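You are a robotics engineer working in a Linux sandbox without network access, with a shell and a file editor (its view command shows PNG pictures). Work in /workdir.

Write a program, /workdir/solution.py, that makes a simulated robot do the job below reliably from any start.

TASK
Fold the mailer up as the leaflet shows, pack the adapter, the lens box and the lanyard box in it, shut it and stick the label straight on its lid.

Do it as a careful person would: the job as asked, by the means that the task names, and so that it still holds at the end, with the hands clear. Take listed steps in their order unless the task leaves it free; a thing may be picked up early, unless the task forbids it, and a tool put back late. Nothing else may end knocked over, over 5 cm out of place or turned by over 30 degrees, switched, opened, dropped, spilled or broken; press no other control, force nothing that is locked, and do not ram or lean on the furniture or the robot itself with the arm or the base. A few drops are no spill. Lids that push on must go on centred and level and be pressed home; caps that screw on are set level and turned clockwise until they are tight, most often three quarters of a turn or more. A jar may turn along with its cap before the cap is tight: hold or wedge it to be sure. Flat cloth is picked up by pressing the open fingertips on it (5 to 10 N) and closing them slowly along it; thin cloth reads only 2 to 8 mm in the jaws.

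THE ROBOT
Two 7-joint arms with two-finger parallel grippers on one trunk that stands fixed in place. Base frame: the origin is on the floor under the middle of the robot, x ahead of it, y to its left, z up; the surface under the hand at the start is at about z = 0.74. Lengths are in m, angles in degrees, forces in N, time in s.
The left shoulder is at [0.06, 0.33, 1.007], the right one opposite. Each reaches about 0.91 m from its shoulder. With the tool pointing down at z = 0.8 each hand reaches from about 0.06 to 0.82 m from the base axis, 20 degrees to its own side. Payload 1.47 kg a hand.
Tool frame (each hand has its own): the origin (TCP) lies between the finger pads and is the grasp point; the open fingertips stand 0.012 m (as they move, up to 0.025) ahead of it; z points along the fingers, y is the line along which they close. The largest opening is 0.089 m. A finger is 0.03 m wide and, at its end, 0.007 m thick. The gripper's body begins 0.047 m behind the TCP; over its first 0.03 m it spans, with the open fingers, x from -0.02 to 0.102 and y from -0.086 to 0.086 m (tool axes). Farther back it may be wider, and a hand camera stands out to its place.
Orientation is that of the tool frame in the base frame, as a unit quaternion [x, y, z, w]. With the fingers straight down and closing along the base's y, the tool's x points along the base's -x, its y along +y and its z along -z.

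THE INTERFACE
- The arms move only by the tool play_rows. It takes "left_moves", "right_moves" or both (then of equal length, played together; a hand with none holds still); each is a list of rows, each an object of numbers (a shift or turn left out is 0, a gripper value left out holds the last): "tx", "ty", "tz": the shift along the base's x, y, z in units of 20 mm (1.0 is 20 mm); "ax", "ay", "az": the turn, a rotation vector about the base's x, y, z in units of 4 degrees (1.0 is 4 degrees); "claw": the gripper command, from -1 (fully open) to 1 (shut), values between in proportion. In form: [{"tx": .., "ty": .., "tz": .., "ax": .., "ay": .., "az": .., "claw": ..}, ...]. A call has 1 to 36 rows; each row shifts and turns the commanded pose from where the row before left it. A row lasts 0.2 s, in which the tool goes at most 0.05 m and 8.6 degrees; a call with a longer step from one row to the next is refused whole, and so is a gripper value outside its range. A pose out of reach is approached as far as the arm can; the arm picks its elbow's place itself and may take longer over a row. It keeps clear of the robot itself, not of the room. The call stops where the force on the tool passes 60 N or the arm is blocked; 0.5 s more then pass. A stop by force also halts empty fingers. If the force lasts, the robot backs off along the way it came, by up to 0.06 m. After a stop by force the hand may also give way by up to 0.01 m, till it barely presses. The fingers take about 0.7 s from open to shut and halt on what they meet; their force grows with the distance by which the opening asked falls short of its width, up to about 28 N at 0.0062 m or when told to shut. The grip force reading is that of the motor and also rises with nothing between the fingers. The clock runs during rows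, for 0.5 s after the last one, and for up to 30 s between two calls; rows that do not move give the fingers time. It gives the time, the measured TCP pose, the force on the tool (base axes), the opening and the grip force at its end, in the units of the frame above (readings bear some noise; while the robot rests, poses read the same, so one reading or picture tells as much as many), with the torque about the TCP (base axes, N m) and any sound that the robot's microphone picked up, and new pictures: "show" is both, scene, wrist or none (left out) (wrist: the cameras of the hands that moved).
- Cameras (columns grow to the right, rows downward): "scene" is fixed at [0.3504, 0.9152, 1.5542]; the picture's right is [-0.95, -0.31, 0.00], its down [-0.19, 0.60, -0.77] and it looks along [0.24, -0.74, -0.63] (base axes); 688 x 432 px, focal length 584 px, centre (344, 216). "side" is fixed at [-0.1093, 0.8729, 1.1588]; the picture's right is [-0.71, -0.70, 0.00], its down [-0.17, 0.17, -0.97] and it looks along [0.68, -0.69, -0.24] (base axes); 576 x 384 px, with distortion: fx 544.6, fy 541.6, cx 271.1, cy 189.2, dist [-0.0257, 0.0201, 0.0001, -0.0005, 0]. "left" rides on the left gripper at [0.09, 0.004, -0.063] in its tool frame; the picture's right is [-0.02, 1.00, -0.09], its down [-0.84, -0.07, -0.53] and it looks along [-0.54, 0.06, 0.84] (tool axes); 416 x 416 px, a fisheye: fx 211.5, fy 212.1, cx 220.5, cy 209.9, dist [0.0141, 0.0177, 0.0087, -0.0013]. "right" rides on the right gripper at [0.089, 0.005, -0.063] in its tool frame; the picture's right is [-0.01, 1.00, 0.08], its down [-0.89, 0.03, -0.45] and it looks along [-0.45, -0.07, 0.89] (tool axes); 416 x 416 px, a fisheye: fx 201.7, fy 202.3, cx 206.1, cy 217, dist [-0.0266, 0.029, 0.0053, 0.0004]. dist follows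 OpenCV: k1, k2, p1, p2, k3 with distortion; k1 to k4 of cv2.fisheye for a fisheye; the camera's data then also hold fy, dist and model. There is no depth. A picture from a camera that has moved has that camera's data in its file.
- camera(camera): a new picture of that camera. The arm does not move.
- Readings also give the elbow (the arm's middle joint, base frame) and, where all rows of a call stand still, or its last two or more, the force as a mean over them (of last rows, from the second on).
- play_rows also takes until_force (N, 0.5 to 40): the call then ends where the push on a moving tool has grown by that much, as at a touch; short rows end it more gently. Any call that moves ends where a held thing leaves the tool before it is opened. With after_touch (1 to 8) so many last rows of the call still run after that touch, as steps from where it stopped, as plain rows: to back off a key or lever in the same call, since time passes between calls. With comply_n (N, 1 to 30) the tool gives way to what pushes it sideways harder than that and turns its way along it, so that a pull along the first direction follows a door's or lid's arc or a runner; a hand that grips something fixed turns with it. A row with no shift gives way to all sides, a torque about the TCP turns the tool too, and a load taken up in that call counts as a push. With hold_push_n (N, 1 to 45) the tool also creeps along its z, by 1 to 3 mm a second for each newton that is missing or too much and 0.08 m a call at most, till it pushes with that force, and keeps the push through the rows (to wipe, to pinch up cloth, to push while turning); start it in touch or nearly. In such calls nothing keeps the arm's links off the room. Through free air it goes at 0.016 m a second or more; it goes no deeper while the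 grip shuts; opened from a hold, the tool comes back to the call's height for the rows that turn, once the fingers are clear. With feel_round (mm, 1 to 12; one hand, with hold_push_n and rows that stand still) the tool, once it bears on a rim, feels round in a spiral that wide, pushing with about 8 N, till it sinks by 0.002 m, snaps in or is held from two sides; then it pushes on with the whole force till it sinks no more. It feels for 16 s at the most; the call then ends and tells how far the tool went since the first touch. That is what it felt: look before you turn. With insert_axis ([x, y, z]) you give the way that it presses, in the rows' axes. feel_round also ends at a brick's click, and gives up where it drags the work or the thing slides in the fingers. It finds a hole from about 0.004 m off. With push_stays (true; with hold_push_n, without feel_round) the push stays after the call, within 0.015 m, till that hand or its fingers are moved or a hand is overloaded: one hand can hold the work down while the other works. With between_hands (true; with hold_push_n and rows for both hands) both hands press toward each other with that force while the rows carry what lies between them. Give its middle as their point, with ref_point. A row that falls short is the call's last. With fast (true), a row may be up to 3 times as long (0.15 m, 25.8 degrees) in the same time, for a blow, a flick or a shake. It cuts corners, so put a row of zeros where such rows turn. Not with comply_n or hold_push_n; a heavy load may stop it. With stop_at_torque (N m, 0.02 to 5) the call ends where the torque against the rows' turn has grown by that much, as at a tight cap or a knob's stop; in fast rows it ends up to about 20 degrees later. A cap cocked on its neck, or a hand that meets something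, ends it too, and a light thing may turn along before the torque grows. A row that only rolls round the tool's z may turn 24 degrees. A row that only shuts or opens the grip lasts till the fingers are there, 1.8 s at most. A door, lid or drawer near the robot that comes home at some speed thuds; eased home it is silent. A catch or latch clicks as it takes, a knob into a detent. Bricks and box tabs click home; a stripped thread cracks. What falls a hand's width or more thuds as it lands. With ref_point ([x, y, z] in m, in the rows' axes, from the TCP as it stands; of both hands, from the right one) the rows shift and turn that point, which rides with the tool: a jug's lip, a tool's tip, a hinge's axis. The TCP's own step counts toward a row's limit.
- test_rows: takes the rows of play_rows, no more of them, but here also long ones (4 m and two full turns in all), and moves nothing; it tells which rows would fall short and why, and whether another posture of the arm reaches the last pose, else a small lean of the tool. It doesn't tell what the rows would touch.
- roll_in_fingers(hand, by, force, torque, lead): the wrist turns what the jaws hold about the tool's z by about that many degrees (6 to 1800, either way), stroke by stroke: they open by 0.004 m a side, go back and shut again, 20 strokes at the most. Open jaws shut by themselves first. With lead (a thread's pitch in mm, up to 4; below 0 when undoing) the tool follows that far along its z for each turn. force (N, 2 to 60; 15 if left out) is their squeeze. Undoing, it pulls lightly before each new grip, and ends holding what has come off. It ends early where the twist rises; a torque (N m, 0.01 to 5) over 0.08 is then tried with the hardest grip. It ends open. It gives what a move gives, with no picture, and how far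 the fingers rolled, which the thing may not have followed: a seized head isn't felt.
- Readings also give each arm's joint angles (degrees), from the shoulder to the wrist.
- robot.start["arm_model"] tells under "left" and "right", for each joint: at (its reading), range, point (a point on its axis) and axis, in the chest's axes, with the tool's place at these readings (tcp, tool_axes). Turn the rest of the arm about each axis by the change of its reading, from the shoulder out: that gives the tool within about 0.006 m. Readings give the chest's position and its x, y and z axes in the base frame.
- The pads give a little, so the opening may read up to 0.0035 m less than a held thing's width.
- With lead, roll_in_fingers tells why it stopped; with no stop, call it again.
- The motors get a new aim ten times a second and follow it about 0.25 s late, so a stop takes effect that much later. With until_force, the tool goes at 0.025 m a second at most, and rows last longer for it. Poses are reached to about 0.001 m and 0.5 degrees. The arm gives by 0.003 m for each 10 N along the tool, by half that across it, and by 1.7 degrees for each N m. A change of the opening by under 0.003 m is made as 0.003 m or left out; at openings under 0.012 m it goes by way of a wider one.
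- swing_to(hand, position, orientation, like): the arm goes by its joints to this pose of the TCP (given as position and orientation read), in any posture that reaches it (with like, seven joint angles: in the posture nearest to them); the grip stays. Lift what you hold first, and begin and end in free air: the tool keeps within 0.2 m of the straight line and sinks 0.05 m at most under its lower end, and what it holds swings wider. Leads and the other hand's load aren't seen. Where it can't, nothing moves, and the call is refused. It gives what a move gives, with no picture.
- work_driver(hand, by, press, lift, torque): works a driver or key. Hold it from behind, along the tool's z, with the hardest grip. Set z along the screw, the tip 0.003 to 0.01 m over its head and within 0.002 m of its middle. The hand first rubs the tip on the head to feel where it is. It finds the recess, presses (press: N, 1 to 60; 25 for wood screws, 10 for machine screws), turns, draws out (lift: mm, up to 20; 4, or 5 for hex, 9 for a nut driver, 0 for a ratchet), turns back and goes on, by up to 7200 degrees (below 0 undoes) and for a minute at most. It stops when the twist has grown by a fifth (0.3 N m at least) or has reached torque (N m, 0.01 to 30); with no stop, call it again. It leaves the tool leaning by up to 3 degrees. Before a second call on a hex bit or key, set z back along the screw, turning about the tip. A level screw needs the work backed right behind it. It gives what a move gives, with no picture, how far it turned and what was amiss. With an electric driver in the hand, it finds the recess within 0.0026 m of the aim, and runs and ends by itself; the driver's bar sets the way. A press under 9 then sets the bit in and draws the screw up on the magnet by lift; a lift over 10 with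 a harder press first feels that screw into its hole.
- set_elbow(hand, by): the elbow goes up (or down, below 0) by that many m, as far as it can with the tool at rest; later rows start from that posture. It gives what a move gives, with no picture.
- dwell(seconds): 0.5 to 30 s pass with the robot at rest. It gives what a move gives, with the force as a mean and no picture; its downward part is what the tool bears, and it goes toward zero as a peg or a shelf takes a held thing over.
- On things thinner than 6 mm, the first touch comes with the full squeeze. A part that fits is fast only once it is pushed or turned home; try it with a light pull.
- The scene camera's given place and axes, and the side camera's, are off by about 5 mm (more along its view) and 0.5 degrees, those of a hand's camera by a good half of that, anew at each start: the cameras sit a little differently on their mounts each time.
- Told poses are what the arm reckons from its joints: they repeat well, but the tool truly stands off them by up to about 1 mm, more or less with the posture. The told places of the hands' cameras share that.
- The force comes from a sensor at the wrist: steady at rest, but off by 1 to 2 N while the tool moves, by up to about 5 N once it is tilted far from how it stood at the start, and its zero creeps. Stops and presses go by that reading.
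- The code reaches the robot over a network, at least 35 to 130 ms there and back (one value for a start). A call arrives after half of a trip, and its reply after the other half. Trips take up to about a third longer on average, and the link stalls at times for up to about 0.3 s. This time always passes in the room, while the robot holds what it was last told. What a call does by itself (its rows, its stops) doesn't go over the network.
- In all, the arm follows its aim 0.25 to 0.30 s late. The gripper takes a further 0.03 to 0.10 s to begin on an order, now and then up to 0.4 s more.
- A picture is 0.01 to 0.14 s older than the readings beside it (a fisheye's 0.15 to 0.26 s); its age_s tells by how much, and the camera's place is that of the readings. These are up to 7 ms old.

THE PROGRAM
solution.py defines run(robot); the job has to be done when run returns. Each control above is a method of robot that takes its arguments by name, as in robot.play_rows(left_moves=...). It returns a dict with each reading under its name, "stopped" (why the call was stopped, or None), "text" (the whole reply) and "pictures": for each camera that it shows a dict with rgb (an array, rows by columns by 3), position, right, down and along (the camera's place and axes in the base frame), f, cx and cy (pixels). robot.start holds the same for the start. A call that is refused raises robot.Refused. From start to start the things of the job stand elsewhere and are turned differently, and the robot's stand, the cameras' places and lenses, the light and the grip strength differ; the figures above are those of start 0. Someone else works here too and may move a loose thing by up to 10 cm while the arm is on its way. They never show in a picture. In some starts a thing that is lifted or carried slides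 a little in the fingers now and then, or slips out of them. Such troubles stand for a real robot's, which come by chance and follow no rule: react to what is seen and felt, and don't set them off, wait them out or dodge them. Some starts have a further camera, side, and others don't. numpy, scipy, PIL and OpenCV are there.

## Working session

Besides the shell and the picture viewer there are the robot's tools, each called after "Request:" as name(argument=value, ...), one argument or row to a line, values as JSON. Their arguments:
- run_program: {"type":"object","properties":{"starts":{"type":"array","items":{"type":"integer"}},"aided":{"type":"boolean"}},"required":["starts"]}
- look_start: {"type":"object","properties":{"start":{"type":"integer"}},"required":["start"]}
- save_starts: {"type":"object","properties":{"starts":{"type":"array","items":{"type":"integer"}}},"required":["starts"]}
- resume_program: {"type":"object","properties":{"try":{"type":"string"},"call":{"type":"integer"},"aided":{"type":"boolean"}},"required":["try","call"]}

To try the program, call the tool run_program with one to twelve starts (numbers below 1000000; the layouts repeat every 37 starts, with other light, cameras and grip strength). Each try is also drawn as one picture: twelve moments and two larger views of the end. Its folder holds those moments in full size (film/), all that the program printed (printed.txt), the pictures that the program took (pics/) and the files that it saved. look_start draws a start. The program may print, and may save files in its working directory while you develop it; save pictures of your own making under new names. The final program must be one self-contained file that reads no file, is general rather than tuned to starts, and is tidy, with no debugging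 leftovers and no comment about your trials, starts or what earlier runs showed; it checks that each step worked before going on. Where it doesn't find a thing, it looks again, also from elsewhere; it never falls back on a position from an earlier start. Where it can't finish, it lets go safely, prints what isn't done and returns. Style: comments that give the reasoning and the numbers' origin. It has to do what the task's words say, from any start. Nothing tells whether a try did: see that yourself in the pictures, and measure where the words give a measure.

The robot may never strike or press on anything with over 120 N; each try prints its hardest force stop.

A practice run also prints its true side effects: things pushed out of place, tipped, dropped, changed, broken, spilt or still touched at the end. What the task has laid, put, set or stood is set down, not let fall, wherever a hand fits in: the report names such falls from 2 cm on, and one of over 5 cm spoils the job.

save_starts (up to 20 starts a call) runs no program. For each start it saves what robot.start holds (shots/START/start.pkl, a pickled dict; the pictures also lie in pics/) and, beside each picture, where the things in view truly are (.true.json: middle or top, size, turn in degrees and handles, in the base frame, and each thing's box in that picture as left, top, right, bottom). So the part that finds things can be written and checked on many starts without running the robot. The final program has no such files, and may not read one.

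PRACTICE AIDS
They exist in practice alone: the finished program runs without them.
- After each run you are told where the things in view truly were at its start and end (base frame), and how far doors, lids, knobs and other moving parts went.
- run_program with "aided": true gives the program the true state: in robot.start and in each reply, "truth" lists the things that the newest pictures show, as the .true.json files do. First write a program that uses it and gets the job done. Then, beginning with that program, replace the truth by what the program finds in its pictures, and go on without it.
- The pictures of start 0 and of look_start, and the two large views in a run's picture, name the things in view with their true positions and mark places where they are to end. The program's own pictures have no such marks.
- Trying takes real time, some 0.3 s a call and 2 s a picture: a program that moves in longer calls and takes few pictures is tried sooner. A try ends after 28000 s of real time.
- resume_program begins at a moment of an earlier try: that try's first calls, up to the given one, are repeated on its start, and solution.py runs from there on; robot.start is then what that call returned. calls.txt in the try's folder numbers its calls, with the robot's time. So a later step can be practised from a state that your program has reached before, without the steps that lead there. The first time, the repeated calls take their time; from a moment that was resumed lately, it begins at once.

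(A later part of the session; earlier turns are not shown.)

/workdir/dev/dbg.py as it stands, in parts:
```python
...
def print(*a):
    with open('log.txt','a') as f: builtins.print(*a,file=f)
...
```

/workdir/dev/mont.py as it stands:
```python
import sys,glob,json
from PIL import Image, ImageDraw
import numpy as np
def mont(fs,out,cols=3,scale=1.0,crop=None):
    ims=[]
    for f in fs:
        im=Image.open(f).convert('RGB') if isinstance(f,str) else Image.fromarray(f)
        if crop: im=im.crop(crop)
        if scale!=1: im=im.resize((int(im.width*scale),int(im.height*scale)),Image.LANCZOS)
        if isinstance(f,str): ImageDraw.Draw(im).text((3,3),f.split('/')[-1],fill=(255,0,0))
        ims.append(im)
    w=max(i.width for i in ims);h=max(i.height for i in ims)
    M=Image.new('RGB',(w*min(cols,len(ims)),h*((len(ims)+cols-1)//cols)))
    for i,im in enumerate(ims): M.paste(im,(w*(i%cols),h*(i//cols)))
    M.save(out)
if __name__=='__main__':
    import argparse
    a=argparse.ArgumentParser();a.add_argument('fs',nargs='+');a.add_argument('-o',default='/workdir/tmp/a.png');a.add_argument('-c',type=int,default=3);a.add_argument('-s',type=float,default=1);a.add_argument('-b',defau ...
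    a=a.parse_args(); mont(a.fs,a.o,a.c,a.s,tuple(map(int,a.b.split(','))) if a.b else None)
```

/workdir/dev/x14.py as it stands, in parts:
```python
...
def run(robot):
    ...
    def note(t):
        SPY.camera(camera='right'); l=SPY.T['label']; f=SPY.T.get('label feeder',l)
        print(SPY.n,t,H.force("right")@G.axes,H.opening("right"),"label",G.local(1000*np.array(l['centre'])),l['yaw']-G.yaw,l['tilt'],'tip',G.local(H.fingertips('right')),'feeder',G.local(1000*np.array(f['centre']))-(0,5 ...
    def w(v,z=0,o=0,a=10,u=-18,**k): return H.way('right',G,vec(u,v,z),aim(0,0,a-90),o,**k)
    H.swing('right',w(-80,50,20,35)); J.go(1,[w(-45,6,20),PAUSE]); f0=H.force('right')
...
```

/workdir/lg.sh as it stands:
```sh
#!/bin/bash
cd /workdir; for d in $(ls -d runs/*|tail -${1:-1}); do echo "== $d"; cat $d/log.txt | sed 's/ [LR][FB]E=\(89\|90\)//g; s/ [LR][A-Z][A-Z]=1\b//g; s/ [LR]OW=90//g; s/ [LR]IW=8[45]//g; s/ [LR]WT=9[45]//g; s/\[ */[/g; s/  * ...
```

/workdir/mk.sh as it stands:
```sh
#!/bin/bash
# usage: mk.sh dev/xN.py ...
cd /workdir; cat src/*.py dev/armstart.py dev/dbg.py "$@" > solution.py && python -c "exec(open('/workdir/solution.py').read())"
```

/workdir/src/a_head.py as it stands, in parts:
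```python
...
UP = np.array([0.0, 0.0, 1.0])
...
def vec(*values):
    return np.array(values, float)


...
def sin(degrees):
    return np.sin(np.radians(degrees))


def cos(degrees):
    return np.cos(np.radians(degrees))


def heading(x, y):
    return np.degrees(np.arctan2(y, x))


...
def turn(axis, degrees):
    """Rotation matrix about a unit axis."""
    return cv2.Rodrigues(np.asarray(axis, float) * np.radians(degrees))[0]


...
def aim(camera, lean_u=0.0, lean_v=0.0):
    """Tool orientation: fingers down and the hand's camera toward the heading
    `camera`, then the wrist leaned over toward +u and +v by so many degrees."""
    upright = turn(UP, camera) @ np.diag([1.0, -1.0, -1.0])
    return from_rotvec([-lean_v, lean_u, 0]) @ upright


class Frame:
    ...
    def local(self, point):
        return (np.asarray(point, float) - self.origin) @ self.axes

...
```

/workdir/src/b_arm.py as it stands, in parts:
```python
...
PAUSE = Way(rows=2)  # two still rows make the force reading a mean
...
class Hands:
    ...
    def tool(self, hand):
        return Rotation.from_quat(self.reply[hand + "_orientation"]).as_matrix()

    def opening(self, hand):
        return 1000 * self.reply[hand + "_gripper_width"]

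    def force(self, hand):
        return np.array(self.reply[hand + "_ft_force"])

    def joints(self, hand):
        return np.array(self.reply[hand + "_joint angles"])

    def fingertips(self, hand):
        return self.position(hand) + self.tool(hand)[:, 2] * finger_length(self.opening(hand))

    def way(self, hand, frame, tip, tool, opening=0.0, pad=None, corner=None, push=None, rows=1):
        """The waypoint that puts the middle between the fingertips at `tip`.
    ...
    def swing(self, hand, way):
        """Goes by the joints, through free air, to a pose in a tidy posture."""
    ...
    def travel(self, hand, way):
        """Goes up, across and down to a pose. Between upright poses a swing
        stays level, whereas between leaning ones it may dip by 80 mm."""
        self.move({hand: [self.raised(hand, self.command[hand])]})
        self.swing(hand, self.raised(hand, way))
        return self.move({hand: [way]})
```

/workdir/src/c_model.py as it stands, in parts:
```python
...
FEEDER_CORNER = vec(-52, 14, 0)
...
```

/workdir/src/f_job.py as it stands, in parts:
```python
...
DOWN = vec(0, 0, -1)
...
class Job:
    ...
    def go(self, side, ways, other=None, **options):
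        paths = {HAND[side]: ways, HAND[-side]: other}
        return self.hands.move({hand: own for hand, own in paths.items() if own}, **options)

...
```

Request:
run_program(
  starts=[0,1,3],
  aided=true,
)

```text
start 0: the program ran to its end; ended at 55 s after 38 calls; force stops 0; side effects: wo label feed is still touched; wo label is still touched; picture: runs/052_start0/film.png
truly, at the start (base frame, m): mailer middle [0.585, -0.047, 0.741], turned -89.0 degrees; adapter middle [0.747, 0.438, 0.756], turned 23.0 degrees; mailer inside top [0.589, -0.047, 0.743], turned -89.0 degrees; lens box middle [0.664, 0.383, 0.754], turned 123.0 degrees; lanyard box middle [0.58, 0.317, 0.752], turned 15.0 degrees; label middle [0.601, -0.356, 0.815], turned -122.0 degrees; mailer front wall middle [0.509, -0.048, 0.741], turned to 0.0 degrees (shut 90.0, open 0.0); mailer right outer wall middle [0.586, -0.169, 0.741], turned to -0.0 degrees (shut 90.0, open 0.0); mailer right front ear middle [0.512, -0.158, 0.741], turned to -0.0 degrees (shut 90.0, open 0.0); mailer back wall middle [0.66, -0.045, 0.741], turned to -0.0 degrees (shut 90.0, open 0.0); mailer right wall top middle [0.587, -0.201, 0.741], turned to -0.0 degrees (shut 90.0, open 0.0); mailer right back ear middle [0.66, -0.155, 0.741], turned to 0.0 degrees (shut 90.0, open 0.0); mailer right inner wall middle [0.587, -0.233, 0.741], turned to -0.0 degrees (shut 90.0, open 0.0); mailer left front ear middle [0.509, 0.062, 0.741], turned to -0.0 degrees (shut 90.0, open 0.0); mailer left outer wall middle [0.583, 0.076, 0.741], turned to -0.0 degrees (shut 90.0, open 0.0); mailer lid middle [0.734, -0.044, 0.741], turned to -0.0 degrees (shut 90.0, open 0.0)
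truly, at the end (base frame, m): mailer middle [0.585, -0.047, 0.741], turned -89.0 degrees; adapter middle [0.747, 0.438, 0.756], turned 23.0 degrees; mailer inside top [0.589, -0.047, 0.743], turned -89.0 degrees; lens box middle [0.664, 0.383, 0.754], turned 123.0 degrees; lanyard box middle [0.58, 0.317, 0.752], turned 15.0 degrees; label middle [0.602, -0.358, 0.848], turned -125.0 degrees; label feeder middle [0.633, -0.38, 0.795], turned -125.0 degrees; mailer right inner wall middle [0.587, -0.233, 0.741], turned to -0.0 degrees (shut 90.0, open 0.0); mailer right wall top middle [0.587, -0.201, 0.741], turned to -0.0 degrees (shut 90.0, open 0.0); mailer right outer wall middle [0.586, -0.169, 0.741], turned to -0.0 degrees (shut 90.0, open 0.0); mailer right back ear middle [0.66, -0.155, 0.741], turned to 0.0 degrees (shut 90.0, open 0.0); mailer right front ear middle [0.512, -0.158, 0.741], turned to -0.0 degrees (shut 90.0, open 0.0); mailer right lid wing middle [0.735, -0.147, 0.741], turned to 0.0 degrees (shut 90.0, open 0.0); mailer back wall middle [0.66, -0.045, 0.741], turned to -0.0 degrees (shut 90.0, open 0.0); mailer lid middle [0.734, -0.044, 0.741], turned to -0.0 degrees (shut 90.0, open 0.0); mailer front wall middle [0.509, -0.048, 0.741], turned to 0.0 degrees (shut 90.0, open 0.0)
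truly, parts that move: mailer front wall turns from 90 (shut) to 0 (open) degrees: 0 at the start, 0 to 0 on the way, 0 at the end; mailer right outer wall turns from 90 (shut) to 0 (open) degrees: -0 at the start, -0 to -0 on the way, -0 at the end; mailer right front ear turns from 90 (shut) to 0 (open) degrees: -0 at the start, -0 to -0 on the way, -0 at the end; mailer back wall turns from 90 (shut) to 0 (open) degrees: -0 at the start, -0 to -0 on the way, -0 at the end; mailer right wall top turns from 90 (shut) to 0 (open) degrees: -0 at the start, -0 to -0 on the way, -0 at the end; mailer right back ear turns from 90 (shut) to 0 (open) degrees: 0 at the start, 0 to 0 on the way, 0 at the end; mailer right inner wall turns from 90 (shut) to 0 (open) degrees: -0 at the start, -0 to -0 on the way, -0 at the end; mailer left front ear turns from 90 (shut) to 0 (open) degrees: -0 at the start, -0 to -0 on the way, -0 at the end

start 1: the program ran to its end; ended at 59 s after 37 calls; force stops 0; side effects: wo label feed is still touched; wo label is still touched; picture: runs/052_start1/film.png
truly, at the start (base frame, m): mailer middle [0.59, 0.006, 0.739], turned -81.0 degrees; adapter middle [0.588, 0.291, 0.754], turned -144.0 degrees; mailer inside top [0.594, 0.007, 0.74], turned -81.0 degrees; lens box middle [0.515, 0.351, 0.753], turned 38.0 degrees; lanyard box middle [0.673, 0.26, 0.75], turned 44.0 degrees; label middle [0.653, -0.31, 0.813], turned -67.0 degrees; mailer right front ear middle [0.534, -0.113, 0.739], turned to -0.0 degrees (shut 90.0, open 0.0); mailer front wall middle [0.516, -0.005, 0.739], turned to 0.0 degrees (shut 90.0, open 0.0); mailer right outer wall middle [0.609, -0.115, 0.739], turned to -0.0 degrees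 (shut 90.0, open 0.0); mailer right wall top middle [0.614, -0.147, 0.739], turned to -0.0 degrees (shut 90.0, open 0.0); mailer left front ear middle [0.501, 0.104, 0.739], turned to -0.0 degrees (shut 90.0, open 0.0); mailer right inner wall middle [0.618, -0.178, 0.739], turned to -0.0 degrees (shut 90.0, open 0.0); mailer right back ear middle [0.68, -0.091, 0.739], turned to 0.0 degrees (shut 90.0, open 0.0); mailer back wall middle [0.665, 0.018, 0.739], turned to -0.0 degrees (shut 90.0, open 0.0); mailer left outer wall middle [0.572, 0.127, 0.739], turned to -0.0 degrees (shut 90.0, open 0.0); mailer left wall top middle [0.567, 0.159, 0.739], turned to -0.0 degrees (shut 90.0, open 0.0)
truly, at the end (base frame, m): mailer middle [0.59, 0.006, 0.739], turned -81.0 degrees; adapter middle [0.588, 0.291, 0.754], turned -144.0 degrees; mailer inside top [0.594, 0.007, 0.74], turned -81.0 degrees; lens box middle [0.515, 0.351, 0.753], turned 38.0 degrees; lanyard box middle [0.673, 0.26, 0.75], turned 44.0 degrees; label middle [0.653, -0.31, 0.863], turned -69.0 degrees; label feeder middle [0.68, -0.306, 0.775], turned -68.0 degrees; mailer right inner wall middle [0.618, -0.178, 0.739], turned to -0.0 degrees (shut 90.0, open 0.0); mailer right wall top middle [0.614, -0.147, 0.739], turned to -0.0 degrees (shut 90.0, open 0.0); mailer right outer wall middle [0.609, -0.115, 0.739], turned to -0.0 degrees (shut 90.0, open 0.0); mailer right back ear middle [0.68, -0.091, 0.739], turned to 0.0 degrees (shut 90.0, open 0.0); mailer right front ear middle [0.534, -0.113, 0.739], turned to -0.0 degrees (shut 90.0, open 0.0); mailer right lid wing middle [0.753, -0.073, 0.739], turned to 0.0 degrees (shut 90.0, open 0.0); mailer back wall middle [0.665, 0.018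, 0.739], turned to -0.0 degrees (shut 90.0, open 0.0); mailer front wall middle [0.516, -0.005, 0.739], turned to 0.0 degrees (shut 90.0, open 0.0); mailer lid middle [0.738, 0.029, 0.739], turned to -0.0 degrees (shut 90.0, open 0.0)
truly, parts that move: mailer right front ear turns from 90 (shut) to 0 (open) degrees: -0 at the start, -0 to -0 on the way, -0 at the end; mailer front wall turns from 90 (shut) to 0 (open) degrees: 0 at the start, 0 to 0 on the way, 0 at the end; mailer right outer wall turns from 90 (shut) to 0 (open) degrees: -0 at the start, -0 to -0 on the way, -0 at the end; mailer right wall top turns from 90 (shut) to 0 (open) degrees: -0 at the start, -0 to -0 on the way, -0 at the end; mailer left front ear turns from 90 (shut) to 0 (open) degrees: -0 at the start, -0 to -0 on the way, -0 at the end; mailer right inner wall turns from 90 (shut) to 0 (open) degrees: -0 at the start, -0 to -0 on the way, -0 at the end; mailer right back ear turns from 90 (shut) to 0 (open) degrees: 0 at the start, 0 to 0 on the way, 0 at the end; mailer back wall turns from 90 (shut) to 0 (open) degrees: -0 at the start, -0 to -0 on the way, -0 at the end

start 3: the program ran to its end; ended at 38 s after 21 calls; force stops 0; side effects: wo label feed is still touched; wo label is still touched; picture: runs/052_start3/film.png
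truly, at the start (base frame, m): mailer middle [0.532, 0.009, 0.741], turned -115.0 degrees; adapter middle [0.497, 0.399, 0.756], turned 119.0 degrees; mailer inside top [0.535, 0.008, 0.743], turned -115.0 degrees; lens box middle [0.401, 0.361, 0.755], turned 22.0 degrees; lanyard box middle [0.597, 0.384, 0.752], turned -85.0 degrees; label middle [0.628, -0.334, 0.815], turned -52.0 degrees; mailer right front ear middle [0.418, -0.058, 0.741], turned to -0.0 degrees (shut 90.0, open 0.0); mailer right outer wall middle [0.479, -0.101, 0.741], turned to -0.0 degrees (shut 90.0, open 0.0); mailer right wall top middle [0.466, -0.131, 0.741], turned to -0.0 degrees (shut 90.0, open 0.0); mailer front wall middle [0.464, 0.042, 0.741], turned to 0.0 degrees (shut 90.0, open 0.0); mailer right inner wall middle [0.452, -0.159, 0.741], turned to -0.0 degrees (shut 90.0, open 0.0); mailer right back ear middle [0.552, -0.122, 0.741], turned to 0.0 degrees (shut 90.0, open 0.0); mailer back wall middle [0.6, -0.023, 0.741], turned to -0.0 degrees (shut 90.0, open 0.0); picking tray middle [0.505, 0.377, 0.744], turned -78.0 degrees; mailer right lid wing middle [0.623, -0.147, 0.741], turned to 0.0 degrees (shut 90.0, open 0.0); mailer left front ear middle [0.512, 0.14, 0.741], turned to -0.0 degrees (shut 90.0, open 0.0)
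truly, at the end (base frame, m): mailer middle [0.532, 0.009, 0.741], turned -115.0 degrees; adapter middle [0.497, 0.399, 0.756], turned 119.0 degrees; mailer inside top [0.535, 0.008, 0.743], turned -115.0 degrees; lens box middle [0.401, 0.361, 0.755], turned 22.0 degrees; lanyard box middle [0.597, 0.384, 0.752], turned -85.0 degrees; label middle [0.629, -0.333, 0.839], turned -50.0 degrees; label feeder middle [0.663, -0.309, 0.777], turned -51.0 degrees; mailer right lid wing middle [0.623, -0.147, 0.741], turned to 0.0 degrees (shut 90.0, open 0.0); mailer right back ear middle [0.552, -0.122, 0.741], turned to 0.0 degrees (shut 90.0, open 0.0); mailer right inner wall middle [0.452, -0.159, 0.741], turned to -0.0 degrees (shut 90.0, open 0.0); mailer right wall top middle [0.466, -0.131, 0.741], turned to -0.0 degrees (shut 90.0, open 0.0); mailer right outer wall middle [0.479, -0.101, 0.741], turned to -0.0 degrees (shut 90.0, open 0.0); mailer lid middle [0.667, -0.054, 0.741], turned to -0.0 degrees (shut 90.0, open 0.0); mailer tuck flap middle [0.73, -0.084, 0.741], turned to -0.0 degrees (shut 90.0, open 0.0); mailer back wall middle [0.6, -0.023, 0.741], turned to -0.0 degrees (shut 90.0, open 0.0); mailer right front ear middle [0.418, -0.058, 0.741], turned to -0.0 degrees (shut 90.0, open 0.0)
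truly, parts that move: mailer right front ear turns from 90 (shut) to 0 (open) degrees: -0 at the start, -0 to -0 on the way, -0 at the end; mailer right outer wall turns from 90 (shut) to 0 (open) degrees: -0 at the start, -0 to -0 on the way, -0 at the end; mailer right wall top turns from 90 (shut) to 0 (open) degrees: -0 at the start, -0 to -0 on the way, -0 at the end; mailer front wall turns from 90 (shut) to 0 (open) degrees: 0 at the start, 0 to 0 on the way, 0 at the end; mailer right inner wall turns from 90 (shut) to 0 (open) degrees: -0 at the start, -0 to -0 on the way, -0 at the end; mailer right back ear turns from 90 (shut) to 0 (open) degrees: 0 at the start, 0 to 0 on the way, 0 at the end; mailer back wall turns from 90 (shut) to 0 (open) degrees: -0 at the start, -0 to -0 on the way, -0 at the end; mailer right lid wing turns from 90 (shut) to 0 (open) degrees: 0 at the start, 0 to 0 on the way, 0 at the end
```

```bash
cd /workdir && ./lg.sh 3
```

```text
== runs/052_start0
6 pinched [-0. -0.5 -0.2] 0.3 label [0. 0. 1.5] 0.0 0 tip [-17.2 -7.4 -0.5] feeder [-0.1 -0. -0.5] 0.0 0
[9.9 26.5 9.4 139.4 -127.3 74.4 -104.3]
[-4. 5.3 22.1]
 [11] STOP stopped in row 10 (left hand): the arm was blocked (hand on something outside)
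[-1.8 2. 2.8]
8 [-0.2 2.6 -15.4] 0.8 [-17. -6. 1.6] 3.6
10 [-0.2 4.1 -16.8] 0.3 [-16.3 -6. 3.1] 5.1
12 [-0.2 5.4 -18.8] 0.3 [-16.8 -5.6 4.7] 6.5
14 [0. 4.5 -18.2] 0.3 [-16.7 -6. 6.6] 7.6
16 [-1.2 5.7 -20.5] 0.3 [-16.5 -5.4 7.4] 8.6
18 [-0.9 6. -20.4] 0.3 [-16.6 -6.1 9.3] 10.4
20 [-1.5 7.5 -22.8] 0.3 [-16.5 -5.9 10.8] 11.8
22 [-1.5 7.9 -24.3] 0.3 [-16.5 -5.4 11.5] 11.8
24 [-2.1 8.4 -25. ] 0.3 [-16.3 -5.9 13.9] 14.0
26 [-1.9 8.4 -26.3] 0.3 [-16.4 -5.6 14.4] 13.8
28 [-2.2 8.5 -26.9] 0.3 [-16.1 -5.7 16.4] 15.5
30 [-2.6 9.2 -28.1] 0.3 [-16.3 -5.5 17. ] 15.6
32 [-2. 7.6 -27.3] 0.3 [-15.7 -6.1 20.1] 18.0
34 [-3.2 10.5 -30.9] 0.3 [-15.7 -5.7 20.6] 18.3
36 [-4.2 11.8 -32.7] 0.3 [-16. -5.4 21.2] 18.7
38 [-3.7 10.2 -32. ] 0.3 [-15.5 -5.8 23.1] 20.1
40 [-4.5 11.6 -34.4] 0.3 [-15.6 -5.5 23.6] 20.2
42 [-2.7 9.3 -32.1] 0.3 [-15.1 -6.2 27. ] 23.0
44 [-3.4 10.3 -33.9] 0.3 [-15.3 -5.9 27.4] 23.2
46 [-3.8 10.6 -34.7] 0.3 [-15. -6.6 29.5] 24.9
48 [-4.6 12.2 -37.4] 0.3 [-15.2 -6.3 30. ] 25.2
50 [-5.1 12.6 -38.8] 0.3 [-15.6 -5.9 30.5] 25.4
52 [-4.7 11.9 -37.9] 0.3 [-15.5 -6.7 33.1] 27.0
54 [-6.2 13.9 -41. ] 0.8 [-15.9 -6.6 33.7] 27.3
56 [-5.4 12.4 -40. ] 0.8 [-15.7 -6.7 36.5] 29.2
58 [-6.5 13.3 -41.7] 1.6 [-16.1 -6.6 37.1] 29.5
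38 end [-6.1 12.7 -42.1] 1.6 label [1.2 1.9 32.5] -3.0 19 tip [-16.1 -6.6 37.1] feeder [3.4 -13.1 17.5] -3.0 19
== runs/052_start1
6 pinched [-0.6 -0.9 0.1] 0.5 label [0. 0. 1.5] 0.0 0 tip [-18. -7.4 0.2] feeder [0.7 -0.1 0.5] 0.0 0
[2.4 27.7 -11.1 138.1 146.9 70.4 -77.6]
[-6.8 1.5 18.4]
 [11] STOP stopped in row 10 (left hand): the arm was blocked (hand on something outside)
[-2.6 -2.1 -1.5]
8 [2.1 4.1 -13.9] 0.8 [-18. -7.4 0.3] 0.8
10 [1. 3.5 -15.3] 0.5 [-17.9 -7.1 2.7] 2.0
12 [1.9 4.1 -17.1] 0.5 [-17.8 -6.7 3.9] 2.8
14 [1.9 4.4 -18. ] 0.5 [-17.9 -7.3 5.3] 4.0
16 [2.4 4.7 -19.1] 0.5 [-17.5 -7.4 6.7] 4.8
18 [2.4 4.6 -20.2] 0.5 [-17.3 -7.5 8.4] 6.7
20 [1.7 3.6 -20.8] 0.5 [-17.1 -7.5 10. ] 7.6
22 [3. 4.4 -22. ] 0.5 [-16.8 -7.5 11.4] 8.5
24 [2.9 4.6 -23. ] 0.5 [-17. -8.1 12.9] 9.6
26 [3. 4.4 -23.6] 0.5 [-16.6 -8.3 14. ] 10.2
28 [2.8 4.7 -24.6] 0.5 [-16.3 -8.8 15.1] 10.8
30 [3.8 4.7 -25.3] 0.5 [-16.5 -9. 17. ] 12.3
32 [4.8 6.3 -27.1] 0.5 [-16.5 -9. 17.9] 13.5
34 [3.3 4.8 -27.1] 0.5 [-16.2 -8.9 19.6] 14.6
36 [5.5 6.6 -28.6] 0.5 [-16. -9.5 21. ] 15.6
38 [4.9 6. -28.8] 0.5 [-15.4 -9.8 22.3] 15.8
40 [5.1 6.1 -29.9] 0.5 [-15.7 -9.6 23.6] 16.7
42 [5.7 7.1 -31.7] 0.5 [-15.5 -9.5 25.1] 18.1
44 [6.9 7.5 -32.5] 0.5 [-15.2 -10.4 26.3] 19.0
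46 [6.2 7.5 -33.2] 0.5 [-14.7 -10.6 28. ] 20.1
48 [7. 8.5 -34.8] 0.5 [-14.8 -10.3 28.4] 20.3
50 [7.6 8.5 -35.5] 0.5 [-14.5 -10.7 30.2] 21.5
52 [7.9 8.2 -35.9] 0.5 [-14.3 -11.2 32.1] 22.7
54 [8.3 9.8 -38.4] 0.5 [-14.7 -10.7 32.8] 23.4
56 [0. -0.2 0.4] 0.5 [-17.3 -6.4 55. ] 0.2
37 end [0.3 -0.2 0.3] 0.5 label [0. 0. 50.5] -2.0 20 tip [-17.3 -6.4 55. ] feeder [6.9 -26.6 0.5] -1.0 0
== runs/052_start3
6 pinched [1.7 1. -0.5] 0.5 label [0. 0. 1.5] 0.0 0 tip [-17.9 -8. -0.7] feeder [-0.1 0.4 -0.5] 0.0 0
[-23. 28.8 1.3 133.7 116. 71. -74.3]
[-1.8 1.1 20.3]
 [11] STOP stopped in row 10 (left hand): the arm was blocked (hand on something outside)
[-3.2 2.4 2.2]
8 [2.8 1.6 -16.8] 0.5 [-17.2 -6.4 2.9] 5.5
10 [2.6 1.9 -17.3] 0.5 [-16.8 -6.2 4.7] 6.3
12 [4.4 3.5 -19.5] 0.5 [-16.7 -6.2 5.7] 7.1
14 [4.8 3.7 -20.6] 0.5 [-16.4 -6.2 7.1] 8.4
16 [4.8 4. -21.6] 0.5 [-16.3 -6.6 8.9] 9.4
18 [5.2 4.2 -22.9] 0.5 [-16.3 -7.2 10.4] 10.5
20 [6.9 3.5 -23.8] 0.5 [-15.7 -7.9 12.4] 12.1
22 [6.5 0.8 -22.2] 0.5 [-15.7 -8.3 13.4] 12.7
24 [-0.2 0. -1. ] 0.5 [-17.7 -7.6 21.9] 2.7
21 end [-0.3 0.4 0.3] 0.5 label [-0.2 1.4 23.5] 2.0 1 tip [-17.7 -7.6 21.9] feeder [1.8 -10. -0.5] 1.0 0
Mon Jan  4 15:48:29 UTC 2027
```

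```bash
cd /workdir
ls runs/052_start0/pics/*right.png; python dev/mont.py $(ls runs/052_start0/pics/*right.png | tail -2) $(ls runs/052_start1/pics/*right.png | tail -1) $(ls runs/052_start3/pics/*right.png | tail -1) -c 4 -s 3.5 -b 160,110,260,300
```

```text
runs/052_start0/pics/000_right.png
runs/052_start0/pics/002_right.png
runs/052_start0/pics/007_right.png
runs/052_start0/pics/047_right.png
```

View /workdir/tmp/a.png

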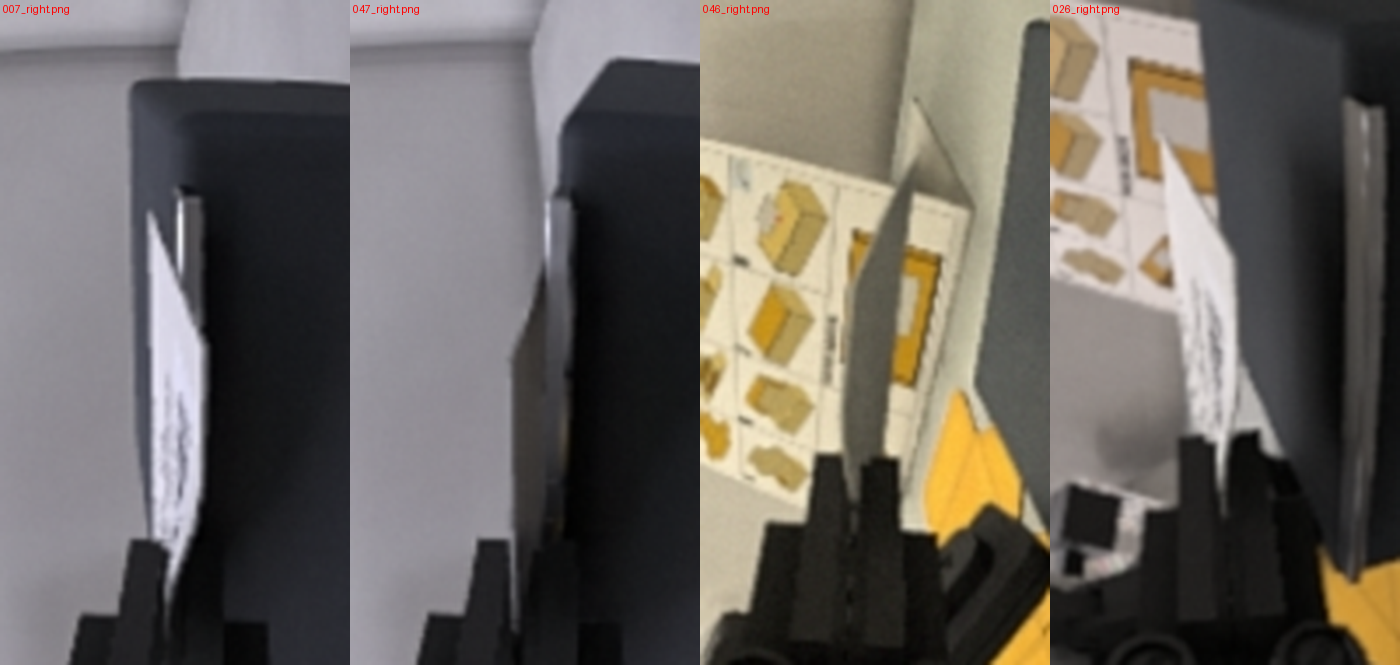

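```bash
cd /workdir && python - <<'E'
s=open('dev/x14.py').read()
s=s[:s.index('    def w(v,z=0')]+'''    def w(v,z=0,o=0,a=0,u=0,**k): return H.way('right',G,vec(u,v,z),aim(0,0,a-90),o,**k)
    H.swing('right',w(-80,50,20,35)); J.go(1,[w(-45,6,20,8),PAUSE]); f0=H.force('right')
    J.go(1,[w(-5,0,14,rows=4),w(-5,rows=4),PAUSE]); note('pinched'); print(H.joints('right'))
    for z in (4,8,12,16,20,26):
        J.go(1,[w(-5,z,a=-z/3,rows=2),PAUSE]); note(z); print('   ',H.tool('right')[2,2]*57.3,H.reply['right_ft_torque']@G.axes*1000)
        if z>4 and np.linalg.norm(H.force('right')-f0)<3: return
    J.go(1,[w(-4,29,a=-9,o=6,rows=3),PAUSE]); note('open')
'''
open('dev/x14.py','w').write(s)
E
./mk.sh dev/aid.py dev/x14.py
```

```text
(no output)
```

Request:
run_program(
  starts=[0],
  aided=true,
)

```text
start 0: the program ran to its end; ended at 20 s after 20 calls; force stops 0; side effects: wo label is still touched; picture: runs/053_start0/film.png
truly, at the start (base frame, m): mailer middle [0.585, -0.047, 0.741], turned -89.0 degrees; adapter middle [0.747, 0.438, 0.756], turned 23.0 degrees; mailer inside top [0.589, -0.047, 0.743], turned -89.0 degrees; lens box middle [0.664, 0.383, 0.754], turned 123.0 degrees; lanyard box middle [0.58, 0.317, 0.752], turned 15.0 degrees; label middle [0.601, -0.356, 0.815], turned -122.0 degrees; mailer front wall middle [0.509, -0.048, 0.741], turned to 0.0 degrees (shut 90.0, open 0.0); mailer right outer wall middle [0.586, -0.169, 0.741], turned to -0.0 degrees (shut 90.0, open 0.0); mailer right front ear middle [0.512, -0.158, 0.741], turned to -0.0 degrees (shut 90.0, open 0.0); mailer back wall middle [0.66, -0.045, 0.741], turned to -0.0 degrees (shut 90.0, open 0.0); mailer right wall top middle [0.587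, -0.201, 0.741], turned to -0.0 degrees (shut 90.0, open 0.0); mailer right back ear middle [0.66, -0.155, 0.741], turned to 0.0 degrees (shut 90.0, open 0.0); mailer right inner wall middle [0.587, -0.233, 0.741], turned to -0.0 degrees (shut 90.0, open 0.0); mailer left front ear middle [0.509, 0.062, 0.741], turned to -0.0 degrees (shut 90.0, open 0.0); mailer left outer wall middle [0.583, 0.076, 0.741], turned to -0.0 degrees (shut 90.0, open 0.0); mailer lid middle [0.734, -0.044, 0.741], turned to -0.0 degrees (shut 90.0, open 0.0)
truly, at the end (base frame, m): mailer middle [0.585, -0.047, 0.741], turned -89.0 degrees; adapter middle [0.747, 0.438, 0.756], turned 23.0 degrees; mailer inside top [0.589, -0.047, 0.743], turned -89.0 degrees; lens box middle [0.664, 0.383, 0.754], turned 123.0 degrees; lanyard box middle [0.58, 0.317, 0.752], turned 15.0 degrees; label middle [0.604, -0.359, 0.836], turned -122.0 degrees; label feeder middle [0.642, -0.383, 0.788], turned -122.0 degrees; mailer right inner wall middle [0.587, -0.233, 0.741], turned to -0.0 degrees (shut 90.0, open 0.0); mailer right wall top middle [0.587, -0.201, 0.741], turned to -0.0 degrees (shut 90.0, open 0.0); mailer right outer wall middle [0.586, -0.169, 0.741], turned to -0.0 degrees (shut 90.0, open 0.0); mailer right front ear middle [0.512, -0.158, 0.741], turned to -0.0 degrees (shut 90.0, open 0.0); mailer right back ear middle [0.66, -0.155, 0.741], turned to 0.0 degrees (shut 90.0, open 0.0); mailer right lid wing middle [0.735, -0.147, 0.741], turned to 0.0 degrees (shut 90.0, open 0.0); mailer front wall middle [0.509, -0.048, 0.741], turned to 0.0 degrees (shut 90.0, open 0.0); mailer back wall middle [0.66, -0.045, 0.741], turned to -0.0 degrees (shut 90.0, open 0.0); mailer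 lid middle [0.734, -0.044, 0.741], turned to -0.0 degrees (shut 90.0, open 0.0)
truly, parts that move: mailer front wall turns from 90 (shut) to 0 (open) degrees: 0 at the start, 0 to 0 on the way, 0 at the end; mailer right outer wall turns from 90 (shut) to 0 (open) degrees: -0 at the start, -0 to -0 on the way, -0 at the end; mailer right front ear turns from 90 (shut) to 0 (open) degrees: -0 at the start, -0 to -0 on the way, -0 at the end; mailer back wall turns from 90 (shut) to 0 (open) degrees: -0 at the start, -0 to -0 on the way, -0 at the end; mailer right wall top turns from 90 (shut) to 0 (open) degrees: -0 at the start, -0 to -0 on the way, -0 at the end; mailer right back ear turns from 90 (shut) to 0 (open) degrees: 0 at the start, 0 to 0 on the way, 0 at the end; mailer right inner wall turns from 90 (shut) to 0 (open) degrees: -0 at the start, -0 to -0 on the way, -0 at the end; mailer left front ear turns from 90 (shut) to 0 (open) degrees: -0 at the start, -0 to -0 on the way, -0 at the end
```

```bash
cd /workdir && ./lg.sh 1
```

```text
== runs/053_start0
6 pinched [1.4 -3.6 0.4] 0.3 label [0. 0. -0.5] 0.0 0 tip [0.4 -6.3 -0.1] feeder [-0.1 -0. -0.5] 0.0 0
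[11.8 33.8 8.3 140.2 -129.6 89.5 -97.8]
8 4 [-0.6 -1. -10.7] 0.3 label [0.3 1.4 1.5] 0.0 1 tip [0.5 -5.1 1.6] feeder [-0.1 -0. 0.5] 0.0 1
 0.8338108642103594 [-255.5 -6.3 -70. ]
10 8 [-0.8 3.6 -13.7] 0.3 label [0.6 2.8 3.5] 0.0 2 tip [1. -3.5 4.6] feeder [0.2 1.4 2.5] 0.0 2
 1.77962852834994 [-323.3 -48.7 50. ]
12 12 [0.4 3.9 -14.2] 0.8 label [0.6 2.8 6.5] 0.0 4 tip [1.5 -3.1 8.3] feeder [0.7 0.5 3.5] 0.0 4
 3.4467070601159295 [-333.9 -31.8 50. ]
14 16 [-0.4 3.4 -14.1] 0.8 label [0.1 3.6 10.5] 0.0 6 tip [1.1 -3.4 12.8] feeder [0.4 -0.8 5.5] 0.0 6
 4.489674289466504 [-356.2 -33.9 80. ]
16 20 [0.5 3.9 -14.7] 0.8 label [1.5 3.3 12.5] 0.0 8 tip [1.7 -3.7 15.9] feeder [1. -1.7 7.5] 0.0 8
 5.862871125807426 [-384.8 -63.6 140. ]
18 26 [0.8 4.8 -15.7] 0.8 label [1.8 4.7 17.5] 0.0 11 tip [2.1 -3.3 21.5] feeder [1.2 -3.9 10.5] 0.0 11
 7.596132102558351 [-383.7 -27.5 -10. ]
20 open [2.2 1.5 -12.5] 7.2 label [1. 4.1 20.5] 0.0 12 tip [1.4 -3.4 26.4] feeder [1.2 -3.9 10.5] 0.0 12
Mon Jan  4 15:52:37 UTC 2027
```

```bash
cd /workdir
python - <<'E'
s=open('dev/x14.py').read()
s=s[:s.index('    def w(v,z=0')]+'''    def w(v,z=0,o=0,a=6,u=-18,**k): return H.way('right',G,vec(u,v,z),aim(0,0,a-90),o,**k)
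    H.swing('right',w(-80,50,20,35)); J.go(1,[w(-45,6,20),PAUSE]); f0=H.force('right')
    J.go(1,[w(-6.5,0,20,rows=4),w(-6.5,rows=4),PAUSE])
    toward=min(50,heading(*(FEEDER_CORNER-G.local(H.arms['left'].shoulder))[:2]))
    spot=vec(-45-15*sin(toward)-5*cos(toward),14,0); finger=turn(UP,toward)@aim(90,-50)
    def holding(z,**k): return H.way('left',G,spot+z*UP,finger,corner=DOWN,**k)
    H.travel('left',holding(25)); J.go(-1,[holding(0,rows=4),holding(0,push=28*DOWN,rows=8),PAUSE]); print(H.force('left'))
    L=[]
    for z in range(6,60,2):
        J.go(1,[w(-6.5,z,rows=2),PAUSE]); f=np.linalg.norm(H.force('right')-f0); L.append(f"{z} {f:.0f} {(H.force('right')-f0)@G.axes} {H.reply['right_ft_torque']@G.axes*1000} w{H.opening('right'):.1f} {G.local(H.fingertips('right'))} {H.force('left')[2]}")
        if not 4<f<56: break
    for l in L[-4:]: print(l)
    note('end')
'''
open('dev/x14.py','w').write(s)
E
./mk.sh dev/aid.py dev/x14.py
```

```text
(no output)
```

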